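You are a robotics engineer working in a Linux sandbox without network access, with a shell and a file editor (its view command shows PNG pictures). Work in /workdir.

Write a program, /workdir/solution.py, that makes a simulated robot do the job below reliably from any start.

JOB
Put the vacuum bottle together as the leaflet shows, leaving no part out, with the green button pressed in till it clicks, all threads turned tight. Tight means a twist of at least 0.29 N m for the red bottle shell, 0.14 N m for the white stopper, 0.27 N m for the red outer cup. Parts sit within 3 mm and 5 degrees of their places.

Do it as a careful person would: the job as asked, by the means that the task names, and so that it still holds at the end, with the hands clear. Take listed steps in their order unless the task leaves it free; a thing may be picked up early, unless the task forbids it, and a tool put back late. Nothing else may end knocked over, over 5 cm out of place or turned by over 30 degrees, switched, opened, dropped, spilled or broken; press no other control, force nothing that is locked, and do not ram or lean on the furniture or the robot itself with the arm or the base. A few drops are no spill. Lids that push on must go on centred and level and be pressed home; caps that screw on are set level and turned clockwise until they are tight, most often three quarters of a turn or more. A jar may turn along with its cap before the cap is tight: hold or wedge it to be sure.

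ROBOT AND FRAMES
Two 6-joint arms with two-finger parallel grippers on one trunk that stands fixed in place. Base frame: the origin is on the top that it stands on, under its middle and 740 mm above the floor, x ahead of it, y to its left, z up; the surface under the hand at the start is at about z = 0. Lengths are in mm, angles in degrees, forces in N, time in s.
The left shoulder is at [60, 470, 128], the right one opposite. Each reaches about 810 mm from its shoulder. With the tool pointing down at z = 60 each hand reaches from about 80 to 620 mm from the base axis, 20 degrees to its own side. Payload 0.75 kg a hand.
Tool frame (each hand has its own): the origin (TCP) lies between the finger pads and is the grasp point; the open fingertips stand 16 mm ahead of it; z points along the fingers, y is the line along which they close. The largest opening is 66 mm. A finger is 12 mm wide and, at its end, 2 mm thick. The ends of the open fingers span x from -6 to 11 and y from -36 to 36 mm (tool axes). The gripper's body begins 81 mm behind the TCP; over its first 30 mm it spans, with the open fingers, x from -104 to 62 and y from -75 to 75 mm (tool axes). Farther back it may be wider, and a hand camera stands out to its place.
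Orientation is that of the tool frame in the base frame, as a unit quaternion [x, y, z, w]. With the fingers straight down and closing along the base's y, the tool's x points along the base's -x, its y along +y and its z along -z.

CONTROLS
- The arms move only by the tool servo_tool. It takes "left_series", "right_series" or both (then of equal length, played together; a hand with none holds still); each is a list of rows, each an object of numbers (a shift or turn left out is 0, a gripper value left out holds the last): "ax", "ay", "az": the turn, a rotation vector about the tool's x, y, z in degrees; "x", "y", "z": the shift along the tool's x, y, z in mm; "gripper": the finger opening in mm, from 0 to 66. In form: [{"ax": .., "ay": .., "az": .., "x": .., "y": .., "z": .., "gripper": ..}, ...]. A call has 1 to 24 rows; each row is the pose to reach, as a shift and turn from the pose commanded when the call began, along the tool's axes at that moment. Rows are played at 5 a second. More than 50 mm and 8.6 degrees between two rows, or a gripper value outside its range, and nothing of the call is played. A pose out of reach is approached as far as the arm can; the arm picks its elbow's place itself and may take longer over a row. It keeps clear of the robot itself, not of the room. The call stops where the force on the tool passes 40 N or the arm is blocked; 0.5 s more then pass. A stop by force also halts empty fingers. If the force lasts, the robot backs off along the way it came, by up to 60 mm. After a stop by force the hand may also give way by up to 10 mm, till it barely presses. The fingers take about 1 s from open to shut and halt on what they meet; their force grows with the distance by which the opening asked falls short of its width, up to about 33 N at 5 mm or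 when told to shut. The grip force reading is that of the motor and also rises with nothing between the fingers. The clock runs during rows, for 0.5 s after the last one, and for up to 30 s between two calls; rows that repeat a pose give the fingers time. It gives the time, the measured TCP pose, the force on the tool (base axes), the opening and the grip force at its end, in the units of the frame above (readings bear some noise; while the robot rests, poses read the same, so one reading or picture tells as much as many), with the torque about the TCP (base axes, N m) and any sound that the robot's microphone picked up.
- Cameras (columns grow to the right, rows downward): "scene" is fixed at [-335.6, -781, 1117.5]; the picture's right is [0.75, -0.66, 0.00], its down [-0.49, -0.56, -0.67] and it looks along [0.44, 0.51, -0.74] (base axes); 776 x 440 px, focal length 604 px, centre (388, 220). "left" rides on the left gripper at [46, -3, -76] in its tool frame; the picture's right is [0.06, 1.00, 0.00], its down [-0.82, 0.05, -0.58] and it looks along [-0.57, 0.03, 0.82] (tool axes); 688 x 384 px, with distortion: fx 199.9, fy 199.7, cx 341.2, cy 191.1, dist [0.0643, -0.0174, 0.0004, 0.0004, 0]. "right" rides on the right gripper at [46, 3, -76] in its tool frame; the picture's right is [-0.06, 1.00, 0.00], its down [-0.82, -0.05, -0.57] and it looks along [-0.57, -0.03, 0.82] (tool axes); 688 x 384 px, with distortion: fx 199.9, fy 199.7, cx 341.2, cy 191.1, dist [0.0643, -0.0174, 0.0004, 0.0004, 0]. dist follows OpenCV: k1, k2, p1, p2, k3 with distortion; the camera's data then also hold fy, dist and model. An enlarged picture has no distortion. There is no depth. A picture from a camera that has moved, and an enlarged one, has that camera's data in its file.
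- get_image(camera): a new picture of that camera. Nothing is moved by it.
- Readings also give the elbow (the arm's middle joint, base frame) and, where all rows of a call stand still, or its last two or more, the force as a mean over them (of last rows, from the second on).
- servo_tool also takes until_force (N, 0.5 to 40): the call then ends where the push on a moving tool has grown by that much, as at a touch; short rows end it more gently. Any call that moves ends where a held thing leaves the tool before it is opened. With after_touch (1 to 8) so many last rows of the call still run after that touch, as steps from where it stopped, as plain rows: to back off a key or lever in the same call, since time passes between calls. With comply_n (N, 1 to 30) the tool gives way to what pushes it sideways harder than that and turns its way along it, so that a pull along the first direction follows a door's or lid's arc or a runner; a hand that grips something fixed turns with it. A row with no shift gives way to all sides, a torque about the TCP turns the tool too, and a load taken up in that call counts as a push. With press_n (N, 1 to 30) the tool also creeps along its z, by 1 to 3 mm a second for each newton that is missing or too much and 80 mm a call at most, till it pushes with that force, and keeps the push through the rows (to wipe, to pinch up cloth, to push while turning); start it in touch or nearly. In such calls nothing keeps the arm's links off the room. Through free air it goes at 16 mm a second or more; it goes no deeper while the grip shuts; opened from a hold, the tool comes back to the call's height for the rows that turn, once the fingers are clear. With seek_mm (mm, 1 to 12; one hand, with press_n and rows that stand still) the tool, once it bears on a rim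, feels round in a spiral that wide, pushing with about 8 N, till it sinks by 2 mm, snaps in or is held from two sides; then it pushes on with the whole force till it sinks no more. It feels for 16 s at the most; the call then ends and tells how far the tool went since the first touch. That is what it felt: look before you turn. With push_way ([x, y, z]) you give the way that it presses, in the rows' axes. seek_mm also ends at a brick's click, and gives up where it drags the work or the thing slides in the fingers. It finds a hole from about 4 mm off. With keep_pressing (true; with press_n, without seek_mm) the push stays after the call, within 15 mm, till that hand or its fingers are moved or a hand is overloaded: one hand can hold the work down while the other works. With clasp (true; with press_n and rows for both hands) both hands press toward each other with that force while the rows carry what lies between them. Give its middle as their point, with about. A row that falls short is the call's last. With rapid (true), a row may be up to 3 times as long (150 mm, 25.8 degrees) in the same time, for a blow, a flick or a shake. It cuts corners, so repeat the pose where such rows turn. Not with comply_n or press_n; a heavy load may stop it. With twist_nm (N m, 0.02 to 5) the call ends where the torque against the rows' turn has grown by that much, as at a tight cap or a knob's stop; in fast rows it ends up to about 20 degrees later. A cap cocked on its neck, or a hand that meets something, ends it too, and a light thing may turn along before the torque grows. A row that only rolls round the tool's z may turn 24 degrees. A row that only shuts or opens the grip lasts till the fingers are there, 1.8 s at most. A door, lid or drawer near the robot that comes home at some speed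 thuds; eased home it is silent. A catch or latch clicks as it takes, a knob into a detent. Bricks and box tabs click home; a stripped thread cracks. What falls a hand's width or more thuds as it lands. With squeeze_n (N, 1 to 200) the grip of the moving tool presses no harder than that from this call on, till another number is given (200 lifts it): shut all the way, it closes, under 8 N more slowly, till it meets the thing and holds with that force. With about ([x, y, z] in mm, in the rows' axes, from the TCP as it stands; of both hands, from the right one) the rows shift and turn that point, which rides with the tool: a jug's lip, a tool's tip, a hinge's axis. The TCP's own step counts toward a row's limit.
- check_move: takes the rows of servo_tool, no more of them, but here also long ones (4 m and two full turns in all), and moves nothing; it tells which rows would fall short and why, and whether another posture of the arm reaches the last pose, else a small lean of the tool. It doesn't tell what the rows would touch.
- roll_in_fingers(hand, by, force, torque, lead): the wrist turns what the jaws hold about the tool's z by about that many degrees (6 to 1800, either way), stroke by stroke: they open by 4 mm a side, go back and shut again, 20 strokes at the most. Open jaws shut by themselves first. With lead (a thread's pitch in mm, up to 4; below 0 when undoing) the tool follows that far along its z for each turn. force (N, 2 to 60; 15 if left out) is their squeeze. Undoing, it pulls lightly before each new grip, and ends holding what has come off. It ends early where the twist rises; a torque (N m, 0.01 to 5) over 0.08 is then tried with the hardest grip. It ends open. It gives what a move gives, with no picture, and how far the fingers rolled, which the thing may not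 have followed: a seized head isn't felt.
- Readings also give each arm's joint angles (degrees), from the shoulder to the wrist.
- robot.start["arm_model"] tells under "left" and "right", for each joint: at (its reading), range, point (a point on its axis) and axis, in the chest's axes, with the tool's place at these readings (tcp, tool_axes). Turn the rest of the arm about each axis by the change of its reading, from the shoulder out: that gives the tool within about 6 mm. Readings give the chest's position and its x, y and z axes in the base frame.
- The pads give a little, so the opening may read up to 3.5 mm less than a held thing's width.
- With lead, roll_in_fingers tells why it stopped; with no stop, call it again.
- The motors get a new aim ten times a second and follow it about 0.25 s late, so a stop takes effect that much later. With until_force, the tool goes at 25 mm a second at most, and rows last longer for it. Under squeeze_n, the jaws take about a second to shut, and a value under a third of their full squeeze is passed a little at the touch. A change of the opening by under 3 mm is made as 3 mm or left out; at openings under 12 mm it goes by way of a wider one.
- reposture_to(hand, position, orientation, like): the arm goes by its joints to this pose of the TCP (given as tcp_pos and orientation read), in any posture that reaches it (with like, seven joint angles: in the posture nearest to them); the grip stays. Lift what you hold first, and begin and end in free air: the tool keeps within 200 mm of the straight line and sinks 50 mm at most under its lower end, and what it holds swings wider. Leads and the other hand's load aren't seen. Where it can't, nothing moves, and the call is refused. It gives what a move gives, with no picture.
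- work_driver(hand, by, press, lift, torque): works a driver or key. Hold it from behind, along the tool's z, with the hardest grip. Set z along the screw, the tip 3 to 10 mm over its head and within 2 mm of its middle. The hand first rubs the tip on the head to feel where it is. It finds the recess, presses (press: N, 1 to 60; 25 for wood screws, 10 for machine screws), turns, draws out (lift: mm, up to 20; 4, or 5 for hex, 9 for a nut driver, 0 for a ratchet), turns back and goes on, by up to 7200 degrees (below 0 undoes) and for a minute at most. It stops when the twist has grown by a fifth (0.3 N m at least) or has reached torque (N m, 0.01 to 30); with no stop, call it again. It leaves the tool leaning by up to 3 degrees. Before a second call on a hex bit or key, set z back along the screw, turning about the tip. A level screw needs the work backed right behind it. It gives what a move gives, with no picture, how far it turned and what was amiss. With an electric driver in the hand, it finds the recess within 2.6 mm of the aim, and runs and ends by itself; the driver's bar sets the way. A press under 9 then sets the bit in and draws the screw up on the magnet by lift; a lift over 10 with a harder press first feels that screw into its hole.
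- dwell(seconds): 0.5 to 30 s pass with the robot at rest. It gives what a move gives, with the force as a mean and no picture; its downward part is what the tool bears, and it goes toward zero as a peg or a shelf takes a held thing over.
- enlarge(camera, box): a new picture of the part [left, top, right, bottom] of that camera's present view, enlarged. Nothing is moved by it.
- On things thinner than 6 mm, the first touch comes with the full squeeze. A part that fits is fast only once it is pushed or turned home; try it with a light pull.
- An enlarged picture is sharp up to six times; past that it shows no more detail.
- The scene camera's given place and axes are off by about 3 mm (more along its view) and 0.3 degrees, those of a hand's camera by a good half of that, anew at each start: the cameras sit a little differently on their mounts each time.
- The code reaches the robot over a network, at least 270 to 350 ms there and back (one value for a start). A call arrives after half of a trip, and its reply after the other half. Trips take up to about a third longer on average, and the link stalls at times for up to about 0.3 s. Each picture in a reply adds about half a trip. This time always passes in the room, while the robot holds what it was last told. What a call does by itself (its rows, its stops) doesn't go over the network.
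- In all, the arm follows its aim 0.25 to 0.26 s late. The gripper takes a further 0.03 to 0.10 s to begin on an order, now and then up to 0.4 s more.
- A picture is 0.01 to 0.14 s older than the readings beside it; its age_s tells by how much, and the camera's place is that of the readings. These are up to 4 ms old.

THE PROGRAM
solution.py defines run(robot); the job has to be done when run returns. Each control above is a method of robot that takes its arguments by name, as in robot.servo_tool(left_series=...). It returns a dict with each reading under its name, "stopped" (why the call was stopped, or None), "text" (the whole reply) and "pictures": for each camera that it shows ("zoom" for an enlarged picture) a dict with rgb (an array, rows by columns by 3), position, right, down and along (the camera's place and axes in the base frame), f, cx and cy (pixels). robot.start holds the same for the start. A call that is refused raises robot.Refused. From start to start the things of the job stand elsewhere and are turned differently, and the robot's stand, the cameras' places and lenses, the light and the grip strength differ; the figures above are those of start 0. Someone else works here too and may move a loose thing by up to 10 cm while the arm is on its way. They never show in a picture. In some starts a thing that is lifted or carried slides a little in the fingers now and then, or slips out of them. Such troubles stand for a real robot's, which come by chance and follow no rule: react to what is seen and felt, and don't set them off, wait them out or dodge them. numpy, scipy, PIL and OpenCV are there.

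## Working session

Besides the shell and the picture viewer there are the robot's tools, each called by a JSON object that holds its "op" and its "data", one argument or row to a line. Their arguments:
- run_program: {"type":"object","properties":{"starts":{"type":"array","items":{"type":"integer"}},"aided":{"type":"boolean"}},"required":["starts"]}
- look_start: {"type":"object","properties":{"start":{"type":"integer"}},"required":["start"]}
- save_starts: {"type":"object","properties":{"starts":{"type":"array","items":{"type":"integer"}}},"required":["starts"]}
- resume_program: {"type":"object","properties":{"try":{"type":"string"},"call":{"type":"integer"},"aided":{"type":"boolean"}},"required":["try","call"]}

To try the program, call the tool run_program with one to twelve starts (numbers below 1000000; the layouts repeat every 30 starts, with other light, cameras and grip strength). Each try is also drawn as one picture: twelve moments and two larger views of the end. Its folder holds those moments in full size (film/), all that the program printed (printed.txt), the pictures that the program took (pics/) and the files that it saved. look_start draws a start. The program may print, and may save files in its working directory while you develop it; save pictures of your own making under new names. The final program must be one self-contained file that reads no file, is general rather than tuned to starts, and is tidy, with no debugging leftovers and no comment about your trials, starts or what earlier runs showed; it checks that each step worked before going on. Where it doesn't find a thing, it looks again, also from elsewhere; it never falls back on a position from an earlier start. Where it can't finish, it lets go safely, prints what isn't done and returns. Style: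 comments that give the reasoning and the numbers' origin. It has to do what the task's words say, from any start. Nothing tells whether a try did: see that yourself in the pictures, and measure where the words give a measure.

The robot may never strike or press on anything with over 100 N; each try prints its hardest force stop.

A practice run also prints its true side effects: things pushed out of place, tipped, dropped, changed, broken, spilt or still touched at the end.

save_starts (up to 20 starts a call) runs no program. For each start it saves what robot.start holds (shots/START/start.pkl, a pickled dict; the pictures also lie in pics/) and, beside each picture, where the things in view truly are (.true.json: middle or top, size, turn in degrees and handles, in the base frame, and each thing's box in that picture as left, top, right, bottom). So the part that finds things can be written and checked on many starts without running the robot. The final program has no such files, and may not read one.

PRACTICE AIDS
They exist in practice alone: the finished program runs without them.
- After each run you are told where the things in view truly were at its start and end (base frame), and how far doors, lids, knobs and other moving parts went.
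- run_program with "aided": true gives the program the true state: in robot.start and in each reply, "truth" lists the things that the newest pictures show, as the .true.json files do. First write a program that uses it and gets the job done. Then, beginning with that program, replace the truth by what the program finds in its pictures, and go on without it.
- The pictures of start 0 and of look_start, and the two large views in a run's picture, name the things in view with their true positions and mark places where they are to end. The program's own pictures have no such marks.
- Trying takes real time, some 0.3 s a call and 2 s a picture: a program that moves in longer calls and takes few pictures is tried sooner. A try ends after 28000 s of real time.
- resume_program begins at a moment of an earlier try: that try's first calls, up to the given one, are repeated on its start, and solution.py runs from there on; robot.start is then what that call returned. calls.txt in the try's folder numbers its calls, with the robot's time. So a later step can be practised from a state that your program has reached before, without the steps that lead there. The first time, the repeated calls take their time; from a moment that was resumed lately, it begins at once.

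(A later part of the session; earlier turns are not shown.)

```bash
cd /workdir; ls; ls dev runs runs/009_start13
```

```text
dev
pics
runs
shots
solution.py
start0
dev:
base0.py
base1.py
camfit.py
geo.py
kin0.py
mont.py
vis0.py

runs:
003_start0
004_start12
005_start12
006_start10
006_start22
006_start25
007_start13
007_start22
008_start7
009_start13

runs/009_start13:
calls.txt
film
film.png
fl12.pkl
fl12.png
fl30.pkl
fl30.png
fl48.pkl
fl48.png
fl66.pkl
fl66.png
flz12.pkl
flz12.png
flz30.pkl
flz30.png
flz48.pkl
flz48.png
flz66.pkl
flz66.png
fr12.pkl
fr12.png
fr30.pkl
fr30.png
fr48.pkl
fr48.png
fr66.pkl
fr66.png
frz12.pkl
frz12.png
frz30.pkl
frz30.png
frz48.pkl
frz48.png
frz66.pkl
frz66.png
g0_20_far.pkl
g0_20_far.png
g0_20_near.pkl
g0_20_near.png
g0_66_far.pkl
g0_66_far.png
g0_66_near.pkl
g0_66_near.png
g1_66_far.pkl
g1_66_far.png
g1_66_near.pkl
g1_66_near.png
g2_66_far.pkl
g2_66_far.png
g2_66_near.pkl
g2_66_near.png
pics
printed.txt
solution.py
```

```bash
cd /workdir; cat dev/base0.py dev/kin0.py dev/vis0.py dev/geo.py dev/mont.py
```

```text
import numpy as np, cv2, json, pickle
from PIL import Image
from scipy.spatial.transform import Rotation as Rot
np.set_printoptions(precision=2, suppress=True, linewidth=200)
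DOWN = np.array([[-1.,0,0],[0,1,0],[0,0,-1]])
def rz(a): return Rot.from_euler('z',a,degrees=True).as_matrix()
def ry(a): return Rot.from_euler('y',a,degrees=True).as_matrix()
def rx(a): return Rot.from_euler('x',a,degrees=True).as_matrix()
class Bot:
    def __init__(s, robot):
        s.r = robot; s.last = robot.start; s.n=0
        s.cmd = {h: s.pose(h) for h in ('left','right')}
    def pose(s,h):
        return np.array(s.last[h+'_tcp_pos'],float), Rot.from_quat(s.last[h+'_orientation']).as_matrix()
    def rows(s,h,p,R,n,grip=None):
        p0,R0=s.cmd[h]
        d=R0.T@(np.array(p)-p0); w=Rot.from_matrix(R0.T@R).as_rotvec(degrees=True)
        out=[]
        for i in range(1,n+1):
            t=i/n
            r=dict(zip(('x','y','z','ax','ay','az'),map(float,np.r_[d*t,w*t])))
            if grip is not None: r['gripper']=grip
            out.append(r)
        return out
    def move(s,targets,step=40,astep=8,grip=None,**kw):
        n=1
        for h,(p,R) in targets.items():
            p0,R0=s.cmd[h]
            n=max(n,int(np.ceil(np.linalg.norm(p-p0)/step)),int(np.ceil(np.degrees(Rot.from_matrix(R0.T@R).magnitude())/astep)))
        n=min(n,24)
        args={h+'_series':s.rows(h,p,R,n,grip) for h,(p,R) in targets.items()}
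        r=s.r.servo_tool(**args,**kw); s.last=r
        for h,(p,R) in targets.items():
            s.cmd[h]=(np.array(p,float),R)
            pm,Rm=s.pose(h)
            print('move',h,np.array(p),'err',pm-p,Rot.from_matrix(Rm@R.T).as_rotvec(degrees=True),'F',r[h+'_force'],'w',r[h+'_width'],'q',r[h+'_joint angles'],r['stopped'],list(r.get('pictures',{})))
        return r
    def save(s,p,name):
        Image.fromarray(p['rgb']).save(name+'.png')
        pickle.dump(dict(pic=p,last={k:v for k,v in s.last.items() if k!='pictures'}),open(name+'.pkl','wb'))
    def zoom(s,cam,box,name):
        W,H=(776,440) if cam=='scene' else (688,384)
        r=s.r.enlarge(camera=cam,box=[int(np.clip(b,0,m)) for b,m in zip(box,(W,H,W,H))]); p=r['pictures']['zoom']; s.save(p,name); return p
    def img(s,cam,name):
        r=s.r.get_image(camera=cam); p=r['pictures'][cam]; s.save(p,name); return p
def proj(p,X):
    d=np.asarray(X,float)-p['position']
    z=d@p['along']
    return np.stack([p['cx']+p['f']*(d@p['right'])/z,p['cy']+p['f']*(d@p['down'])/z],-1)
SHOULDER = {'left': np.array([60., 470, 128]), 'right': np.array([60., -470, 128])}
SIGN = {'left': np.array([-1, 1, 1, -1, 1, -1]), 'right': np.ones(6)}
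LO = np.array([-175, -104, 2, -175, -105, -175.]); HI = np.array([175, 70, 178, 175, 126, 175.])
def Rz(a):
    c, s = np.cos(np.radians(a)), np.sin(np.radians(a)); return np.array([[c, -s, 0], [s, c, 0], [0, 0, 1]])
def Ry(a):
    c, s = np.cos(np.radians(a)), np.sin(np.radians(a)); return np.array([[c, 0, s], [0, 1, 0], [-s, 0, c]])
def fk(h, q):
    R2 = Rz(q[0]) @ Ry(q[1]); E = SHOULDER[h] + R2 @ [59.55, 0, 300]
    R3 = R2 @ Ry(q[2]); W = E + R3 @ [0, 0, 300]
    R = R3 @ Rz(q[3]) @ Ry(q[4]) @ Rz(q[5])
    return W + 199.8 * R[:, 2], R
def ik(h, p, R, flip=False):
    d = p - 199.8 * R[:, 2] - SHOULDER[h]
    yaw = np.degrees(np.arctan2(d[1], d[0])); r = np.hypot(d[0], d[1])
    L1, a = np.hypot(59.55, 300), np.arctan2(59.55, 300)
    c = (d @ d - L1 ** 2 - 300 ** 2) / (2 * L1 * 300)
    if abs(c) > 1: return None
    b = np.arccos(c)
    sh = np.degrees(np.arctan2(r, d[2]) - np.arctan2(300 * np.sin(b), L1 + 300 * np.cos(b)) - a)
    el = np.degrees(b + a)
    M = (Rz(yaw) @ Ry(sh + el)).T @ R
    s = -1 if flip else 1
    return np.array([yaw, sh, el, np.degrees(np.arctan2(s * M[1, 2], s * M[0, 2])), s * np.degrees(np.arccos(np.clip(M[2, 2], -1, 1))),
                     np.degrees(np.arctan2(s * M[2, 1], -s * M[2, 0]))])
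def qread(h, r):
    return np.delete(np.array(r[h + '_joint angles'], float), 2) * SIGN[h]
class JBot(Bot):
    def __init__(s, robot):
        super().__init__(robot); s.log = []
        s.q = {h: ik(h, *s.cmd[h]) for h in s.cmd}
    def jmove(s, tg, hold=0, grip=None, nmin=1, **kw):
        while True:
            n = nmin
            while True:
                ok = True
                for h, q in tg.items():
                    P = [fk(h, s.q[h] + (q - s.q[h]) * i / n) for i in range(n + 1)]
                    for a, b in zip(P, P[1:]):
                        if np.linalg.norm(a[0] - b[0]) > 45 or np.degrees(Rot.from_matrix(a[1].T @ b[1]).magnitude()) > 8: ok = False
                if ok: break
                n += 1
            m = min(n, 24 - hold); args = {}
            for h, q in tg.items():
                p0, R0 = fk(h, s.q[h]); rows = []
                for i in list(range(1, m + 1)) + [m] * hold:
                    p, R = fk(h, s.q[h] + (q - s.q[h]) * i / n)
                    row = dict(zip(('x', 'y', 'z', 'ax', 'ay', 'az'), map(float, np.r_[R0.T @ (p - p0), Rot.from_matrix(R0.T @ R).as_rotvec(degrees=True)])))
                    if grip is not None: row['gripper'] = grip
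                    rows.append(row)
                args[h + '_series'] = rows
            r = s.last = s.r.servo_tool(**args, **kw)
            for h, q in tg.items():
                s.q[h] = s.q[h] + (q - s.q[h]) * m / n; s.cmd[h] = fk(h, s.q[h])
                s.log.append(dict(h=h, qc=s.q[h].copy(), r={k: v for k, v in r.items() if k not in ('pictures',)}))
            if r['stopped']: print('STOP', r['stopped']); return r
            if m == n: return r
    def go(s, h, p, R, **kw):
        q = ik(h, np.array(p, float), R)
        if q is None or (q < LO + 2).any() or (q > HI - 2).any():
            print('unreachable', h, p, q); return None
        return s.jmove({h: q}, **kw)
import numpy as np, cv2
from scipy.spatial.transform import Rotation as Rot
def unit(v): return v / np.maximum(np.linalg.norm(v, axis=-1, keepdims=True), 1e-12)
def rot(v): return cv2.Rodrigues(np.asarray(v, float))[0]
class View:
    def __init__(s, p):
        s.rgb = p['rgb']; s.o = np.array(p['position'], float)
        s.R = Rot.from_matrix(np.array([p['right'], p['down'], p['along']]).T).as_matrix()
        s.f, s.c = p['f'], np.array([p['cx'], p['cy']]) - 0.5
        s.h, s.w = s.rgb.shape[:2]
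        s.log = np.log(cv2.GaussianBlur(s.rgb.astype(np.float32), (0, 0), 0.8) + 20)
    def proj(s, X):
        c = (X - s.o) @ s.R
        return s.c + s.f * c[..., :2] / np.maximum(c[..., 2:], 1e-3)
def hit(prof, o, d):
    """Least t at which o + t d meets the solid of revolution."""
    a, b = prof, np.roll(prof, -1, 0); k = (a[:, 0] + b[:, 0]) > 0; a, b = a[k], b[k]
    dr, dz = (b - a).T; dz = np.where(abs(dz) < 1e-3, 1e-3, dz); k = dr / dz
    A0 = a[:, 0] + k * (o[2] - a[:, 1]); B0 = k * d[:, 2:3]
    A = (d[:, 0] ** 2 + d[:, 1] ** 2)[:, None] - B0 ** 2
    B = (d[:, :2] @ o[:2])[:, None] - A0 * B0; C = o[0] ** 2 + o[1] ** 2 - A0 ** 2
    disc = B * B - A * C; root = np.sqrt(np.maximum(disc, 0)); best = np.full(len(d), np.inf)
    for sg in (1, -1):
        t = (-B + sg * root) / A; u = (o[2] + t * d[:, 2:3] - a[:, 1]) / dz
        best = np.minimum(best, np.where((disc > 0) & (u >= 0) & (u <= 1) & (t > 0), t, np.inf).min(1))
    return best
def edges(prof, o, step):
    """points, tangents, vertex weights"""
    P, T, W = [], [], []; K = len(prof)
    seg = np.roll(prof, -1, 0) - prof; n = unit(np.c_[seg[:, 1], -seg[:, 0]])
    for i, (r, z) in enumerate(prof):
        if r <= 0 or n[i] @ n[i - 1] > 0.985: continue
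        a = np.arange(0, 1, 1 / max(12, int(2 * np.pi * r / step))) * 2 * np.pi + i
        P.append(np.c_[r * np.cos(a), r * np.sin(a), np.full(len(a), z)]); T.append(np.c_[-np.sin(a), np.cos(a), 0 * a])
        w = np.zeros((len(a), K)); w[:, i] = 1; W.append(w)
    rho, az = np.hypot(o[0], o[1]), np.arctan2(o[1], o[0])
    for i in range(K):
        if n[i, 0] < 0.05: continue
        c = (n[i] @ prof[i] - n[i, 1] * o[2]) / (n[i, 0] * rho + 1e-9)
        if abs(c) >= 1: continue
        m = int(np.linalg.norm(seg[i]) / step + 0.5)
        if not m: continue
        u = (np.arange(m) + 0.5) / m; r, z = (prof[i] + u[:, None] * seg[i]).T
        for a in (az + np.arccos(c), az - np.arccos(c)):
            P.append(np.c_[r * np.cos(a), r * np.sin(a), z]); T.append(np.tile(unit(np.array([seg[i, 0] * np.cos(a), seg[i, 0] * np.sin(a), seg[i, 1]])), (m, 1)))
            w = np.zeros((m, K)); w[:, i] = 1 - u; w[:, (i + 1) % K] = u; W.append(w)
    P, T, W = map(np.concatenate, (P, T, W))
    d = P - o; L = np.linalg.norm(d, axis=1)
    k = hit(prof, o, d / L[:, None]) > L - 0.6
    return P[k], T[k], W[k]
def profiles(v, uv, nrm, L):
    s = np.arange(-L - 1, L + 2, dtype=np.float32); tan = nrm[:, ::-1] * [1, -1]; acc = 0
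    for t in (-1.5, 0, 1.5):
        m = (uv[:, None] + t * tan[:, None] + s[None, :, None] * nrm[:, None]).astype(np.float32)
        acc = acc + cv2.remap(v.log, m[..., 0], m[..., 1], cv2.INTER_LINEAR, borderMode=cv2.BORDER_REPLICATE)
    return np.linalg.norm(acc[:, 2:] - acc[:, :-2], axis=2) / 6
def peaks(e, L, n=5):
    a, b, c = e[:, :-2], e[:, 1:-1], e[:, 2:]
    st = np.where((b > a) & (b >= c), b, 0)
    i = np.argsort(-st, 1)[:, :n]; g = lambda x: np.take_along_axis(x, i, 1)
    off = i - (L - 1) + np.clip(0.5 * (g(a) - g(c)) / np.minimum(g(a) - 2 * g(b) + g(c), -1e-9), -.5, .5)
    s = g(st); return off, s * s / (s * s + 0.04 ** 2)
def anneal(J, off, wt, prior, d, sig):
    for s in sig:
        r = off - (J @ d)[:, None]; w = wt * np.exp(-0.5 * (r / s) ** 2)
        tot = w.sum(1); m = (w * off).sum(1) / (tot + 1e-12); c = tot / (tot + 0.3)
        H = (J * c[:, None]).T @ J / (s * s) + prior
        d = np.linalg.solve(H, J.T @ (c * m) / (s * s))
    return d, w.max(1), H
def pixjac(v, X, nrm):
    c = (X - v.o) @ v.R
    g = np.c_[nrm, -(nrm * c[:, :2]).sum(1) / c[:, 2]] * (v.f / c[:, 2:])
    return g @ v.R.T
def normals(v, X, T):
    uv = v.proj(X); t = unit(v.proj(X + 0.05 * T) - uv); return uv, t[:, ::-1] * [1, -1]
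def shift_search(v, uv, nrm, rng, sc):
    im = cv2.resize(v.log, None, fx=sc, fy=sc, interpolation=cv2.INTER_AREA)
    gx, gy = cv2.Sobel(im, cv2.CV_32F, 1, 0) / 8, cv2.Sobel(im, cv2.CV_32F, 0, 1) / 8
    xx, xy, yy = (gx * gx).sum(2), (gx * gy).sum(2), (gy * gy).sum(2); den = xx + yy + 0.05 ** 2
    r = int(rng * sc); pad = 2 * r + 2
    F = [cv2.copyMakeBorder(cv2.GaussianBlur(x, (0, 0), 0.8), pad, pad, pad, pad, cv2.BORDER_CONSTANT) for x in ((xx - yy) / den, 2 * xy / den)]
    S = np.zeros((2 * r + 1, 2 * r + 1), np.float32)
    for (x, y), (a, b) in zip(np.round((uv + .5) * sc - .5).astype(int) + pad, nrm):
        if r <= x < F[0].shape[1] - r and r <= y < F[0].shape[0] - r:
            S += (a * a - b * b) * F[0][y - r:y + r + 1, x - r:x + r + 1] + 2 * a * b * F[1][y - r:y + r + 1, x - r:x + r + 1]
    y, x = np.unravel_index(S.argmax(), S.shape)
    return np.array([x - r, y - r]) / sc, S.max() / len(uv)
import sys,glob,pickle,json,os; sys.path.insert(0,'/workdir/dev')
from vis0 import *
np.set_printoptions(precision=2, suppress=True, linewidth=200)
P0={
'bottle_foot':[(0,0),(48,0),(48,8),(39.5,8),(39.5,16.8),(37.4,20),(31.9,20),(29.9,16.9),(29.9,8),(0,8)],
'orange_cushion':[(0,0),(27,0),(29,1.9),(29,24),(23.6,24),(20.6,19.4),(20.6,10),(0,10)],
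'bottle_liner':[(0,0),(18,0),(20,2),(20,16),(35,28),(35,94),(21,114),(21,118),(16,118),(16,143),(14.7,145),(12.7,145),(12.7,100),(0,100)],
'white_gasket':[(18,0),(21,0),(21,11),(18,11),(17,10),(17,1)],
'red_bottle_shell':[(41,0),(43,0),(43,116),(28.5,135),(28.5,138),(25.2,138),(25.2,159),(24.2,160),(16.6,160),(16.6,170.8),(15.8,172),(13.6,172),(13.6,150),(39,118),(40,2)],
'grey_bumper_ring':[(44.9,0),(48,0),(48,30),(44.9,30),(44,27.7),(44,1)],
'yellow_carrying_ring':[(26.5,0),(31,0),(31,8),(26.5,8)],
'tea_strainer':[(0,0),(11,0),(11.8,.7),(11.8,34),(16,34),(16,43),(9.6,43),(9.6,3),(0,3)],
'white_stopper':[(18,0),(20,0),(20,27.4),(18.4,29),(5.5,29),(4.0,26.8),(4.0,22.5),(0,22.5),(0,20),(17,20)],
'green_pouring_button':[(0,0),(3.2,0),(4,.8),(4,5.5),(9,5.5),(9,13),(7.5,14.5),(0,14.5)],
'cream_inner_cup':[(22,0),(24,0),(24,42),(22,44),(0,44),(0,41),(21,41)],
'red_outer_cup':[(27,0),(29.5,0),(29.5,63),(27.5,65),(0,65),(0,62),(26.5,62)],
}
PROF={k:np.array(v,float) for k,v in P0.items()}
if os.path.exists('/workdir/dev/prof.json'):
    PROF.update({k:np.array(v) for k,v in json.load(open('/workdir/dev/prof.json')).items()})
def tpose(t,name):
    c=np.array(t['centre'],float);H=PROF[name][:,1].max()
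    R=Rot.from_euler('z',t['yaw'],degrees=True).as_matrix()
    if t['tilt']==90: R=R@Rot.from_euler('y',90,degrees=True).as_matrix()
    if t['tilt']==180: R=R@Rot.from_euler('y',180,degrees=True).as_matrix()
    p=c-R@[0,0,H/2]
    if 'carrying' in name: p=p-R@[15,0,0]
    return p,R
def model(v,name,p,R,px=5):
    dist=np.linalg.norm(p-v.o)
    P,T,W=edges(PROF[name],R.T@(v.o-p),px*dist/v.f)
    X=p+P@R.T;uv,n=normals(v,X,T@R.T)
    k=(uv[:,0]>2)&(uv[:,0]<v.w-3)&(uv[:,1]>2)&(uv[:,1]<v.h-3)
    return P[k],X[k],uv[k],n[k],W[k]
def fit(v,name,p,R,coarse=True,sp=6,sr=0.06):
    c=p+R@[0,0,PROF[name][:,1].max()/2]
    if coarse:
        P,X,uv,n,W=model(v,name,p,R)
        if len(uv)<20: return p,R,0
        rng=v.f*0.12 if v.f<1500 and v.w<700 else 50
        sc=min(1,60/(2*PROF[name][:,0].max()*v.f/np.linalg.norm(c-v.o)))
        sh,s=shift_search(v,uv,n,rng,sc)
        u=v.proj(c);a=unit(np.r_[(u-v.c)/v.f,1]);b=unit(np.r_[(u+sh-v.c)/v.f,1])
        Q=rot(v.R@np.cross(a,b));p=v.o+Q@(p-v.o);R=Q@R
    for L,sig in((16,(6,5,4,3,3)),(10,(3,2,2,1.5)),(6,(1.5,1,1)),(4,(1,1,.8))):
        c=p+R@[0,0,PROF[name][:,1].max()/2]
        P,X,uv,n,W=model(v,name,p,R)
        if len(uv)<20: return p,R,0
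        off,wt=peaks(profiles(v,uv,n,L),L)
        g=pixjac(v,X,n);J=np.c_[g,np.cross(X-c,g)]
        d,w,H=anneal(J,off,wt,np.diag([sp**-2]*3+[sr**-2]*3),np.zeros(6),sig)
        Q=rot(d[3:]);p=c+d[:3]+Q@(p-c);R=Q@R
    return p,R,w.mean()
def load(name,pats):
    out=[]
    for pat in pats:
      for f in sorted(glob.glob(f'/workdir/runs/{pat}_{name}.pkl')):
        T=json.load(open(os.path.dirname(f)+'/truth.json'));t=T[name.replace('_',' ')]
        if t['tilt'] not in(0,90,180): continue
        v=View(pickle.load(open(f,'rb'))['pic']);v.file=f
        p,R,s=fit(v,name,*tpose(t,name))
        out.append([v,p,R,s])
    return out
def overlay(v,name,p,R,size=460):
    P,X,uv,n,W=model(v,name,p,R,9)
    lo,hi=uv.min(0)-12,uv.max(0)+12;c=(lo+hi)/2;s=size/(hi-lo).max()
    M=np.array([[s,0,size/2-s*c[0]],[0,s,size/2-s*c[1]]])
    im=cv2.warpAffine((255*(v.rgb/255.)**.7).astype(np.uint8),M,(size,size),flags=cv2.INTER_CUBIC)
    for u in (uv-c)*s+size/2: cv2.circle(im,tuple((u*16).astype(int)),14,(0,255,255),-1,cv2.LINE_AA,4)
    return im
def sheet(ims,out,cols=4):
    while len(ims)%cols: ims.append(ims[0]*0)
    cv2.imwrite(out,np.vstack([np.hstack(ims[i:i+cols]) for i in range(0,len(ims),cols)])[...,::-1])
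def refine(name,obs,sig=(3,2,1.5,1,1),fixed=()):
    K=len(PROF[name]);P00=PROF[name].copy()
    for s in sig:
        Hs=np.eye(2*K)/1.5**2;gs=(P00-PROF[name]).ravel()/1.5**2;back=[];cnt=np.zeros(K)
        pr=PROF[name]
        for i in range(K):   # keep vertical and level faces so
            j=(i+1)%K
            for a in(0,1):
                if abs(P00[i,a]-P00[j,a])<1e-6:
                    e=np.zeros(2*K);e[2*i+a]=1;e[2*j+a]=-1;Hs+=1e6*np.outer(e,e)
            for a,val in((0,0),(0,P00[:,0].max()),(1,0),(1,P00[:,1].max())):
                if abs(P00[i,a]-val)<1e-6: Hs[2*i+a,2*i+a]+=1e6
        for o in obs:
            v,p,R,_=o;c=p+R@[0,0,pr[:,1].max()/2];L=int(3*s+2)
            P,X,uv,n,W=model(v,name,p,R,3);off,wt=peaks(profiles(v,uv,n,L),L)
            w=wt*np.exp(-.5*(off/s)**2);tot=w.sum(1);m=(w*off).sum(1)/(tot+1e-9);cw=tot/(tot+.3)/s**2
            g=pixjac(v,X,n);J=np.c_[g,np.cross(X-c,g)];gl=g@R
            G=np.stack([W*(gl[:,:2]*unit(P[:,:2])).sum(1)[:,None],W*gl[:,2:]],2).reshape(len(P),-1)
            A=(J*cw[:,None]).T@J+np.diag([.1]*3+[300]*3);B=(J*cw[:,None]).T@G;a=J.T@(cw*m);Ai=np.linalg.inv(A)
            Hs+=(G*cw[:,None]).T@G-B.T@Ai@B;gs+=G.T@(cw*m)-B.T@Ai@a;back.append((Ai,a,B,c));cnt+=W.T@w.max(1);o[3]=w.max(1).mean()
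        dv=np.linalg.solve(Hs,gs);PROF[name]=np.round(pr+dv.reshape(K,2),3)
        for o,(Ai,a,B,c) in zip(obs,back):
            d=Ai@(a-B@dv);Q=rot(d[3:]);o[1]=c+d[:3]+Q@(o[1]-c);o[2]=Q@o[2]
    print(name,len(obs),' '.join(f'({r:.1f},{z:.1f})#{int(c)}' for (r,z),c in zip(PROF[name],cnt)))
if __name__=='__main__':
    ims=[]
    for name in sys.argv[2:]:
        obs=load(name,['006*/h*','007*/[lr]*','007_start13/s'])
        obs.sort(key=lambda o:-o[3]);print(name,[round(float(o[3]),2) for o in obs])
        obs=[o for o in obs if o[3]>.6*obs[0][3]]
        refine(name,obs);refine(name,obs)
        n=int(sys.argv[1]);obs.sort(key=lambda o:-o[3]*o[0].f/np.linalg.norm(o[1]-o[0].o))
        ims+=[overlay(o[0],name,o[1],o[2]) for o in obs[:n]]
    sheet(ims,'/tmp/a.png')
import sys
from PIL import Image
def mont(files,out,cols=2,scale=1.0,rot=0):
    ims=[Image.open(f).convert('RGB').rotate(rot) for f in files]
    w=max(i.width for i in ims);h=max(i.height for i in ims)
    W=Image.new('RGB',(w*cols,h*((len(ims)+cols-1)//cols)))
    for i,m in enumerate(ims): W.paste(m,((i%cols)*w,(i//cols)*h))
    if scale!=1: W=W.resize((int(W.width*scale),int(W.height*scale)),Image.LANCZOS)
    W.save(out)
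if __name__=='__main__':
    mont(sys.argv[4:],sys.argv[1],int(sys.argv[2]),float(sys.argv[3]))
```

```bash
cd /workdir/runs/009_start13; cat solution.py | tail -40; cat printed.txt; python3 ../../dev/mont.py /tmp/a.png 2 1 g0_66_near.png g0_66_far.png g0_20_near.png g0_20_far.png; python3 ../../dev/mont.py /tmp/b.png 2 1 g1_66_near.png g1_66_far.png g2_66_near.png g2_66_far.png; python3 ../../dev/mont.py /tmp/c.png 2 1 fr66.png fr48.png fr30.png fr12.png frz66.png frz48.png frz30.png frz12.png
```

```text
                n += 1
            m = min(n, 24 - hold); args = {}
            for h, q in tg.items():
                p0, R0 = fk(h, s.q[h]); rows = []
                for i in list(range(1, m + 1)) + [m] * hold:
                    p, R = fk(h, s.q[h] + (q - s.q[h]) * i / n)
                    row = dict(zip(('x', 'y', 'z', 'ax', 'ay', 'az'), map(float, np.r_[R0.T @ (p - p0), Rot.from_matrix(R0.T @ R).as_rotvec(degrees=True)])))
                    if grip is not None: row['gripper'] = grip
                    rows.append(row)
                args[h + '_series'] = rows
            r = s.last = s.r.servo_tool(**args, **kw)
            for h, q in tg.items():
                s.q[h] = s.q[h] + (q - s.q[h]) * m / n; s.cmd[h] = fk(h, s.q[h])
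                s.log.append(dict(h=h, qc=s.q[h].copy(), r={k: v for k, v in r.items() if k not in ('pictures',)}))
            if r['stopped']: print('STOP', r['stopped']); return r
            if m == n: return r
    def go(s, h, p, R, **kw):
        q = ik(h, np.array(p, float), R)
        if q is None or (q < LO + 2).any() or (q > HI - 2).any():
            print('unreachable', h, p, q); return None
        return s.jmove({h: q}, **kw)
def run(robot):
    b=JBot(robot)
    sc=robot.start['pictures']['scene']
    b.jmove({'left':np.array([0,-20,90,0,100,0.])})
    h='right';p=np.array([370,-420,190.])
    d=sc['position']-(p+[0,0,70]);d/=np.linalg.norm(d)
    z=np.array([0,0,-1.]);z-=d*(z@d);z/=np.linalg.norm(z)
    for k,(x,y) in enumerate(((d,np.cross(z,d)),(np.cross(-d,z),-d),(np.cross(d,z),d))):
        R=np.array([x,y,z]).T
        for w in((66,20) if k==0 else (66,)):
            if b.go(h,p,R,hold=5,grip=w) is None: continue
            u,v=proj(sc,p-R[:,2]*40);b.zoom('scene',[u-70,v-40,u+70,v+40],f'g{k}_{w}_near')
            u,v=proj(sc,p-R[:,2]*110);b.zoom('scene',[u-160,v-90,u+160,v+90],f'g{k}_{w}_far')
    # the fingers against a bright ground
    for h,y in(('left',250),('right',-250)):
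        b.go(h,[430,y*.7,200],Rz(-np.sign(y)*25)@Ry(-25)@DOWN)
        for w in(66,48,30,12):
            b.jmove({h:b.q[h]},hold=6,grip=w);b.zoom(h,[0,0,688,384],f'f{h[0]}{w}');b.zoom(h,[226,120,456,248],f'f{h[0]}z{w}')
        b.jmove({h:np.array([0,-20,90,0,100,0.])})
```

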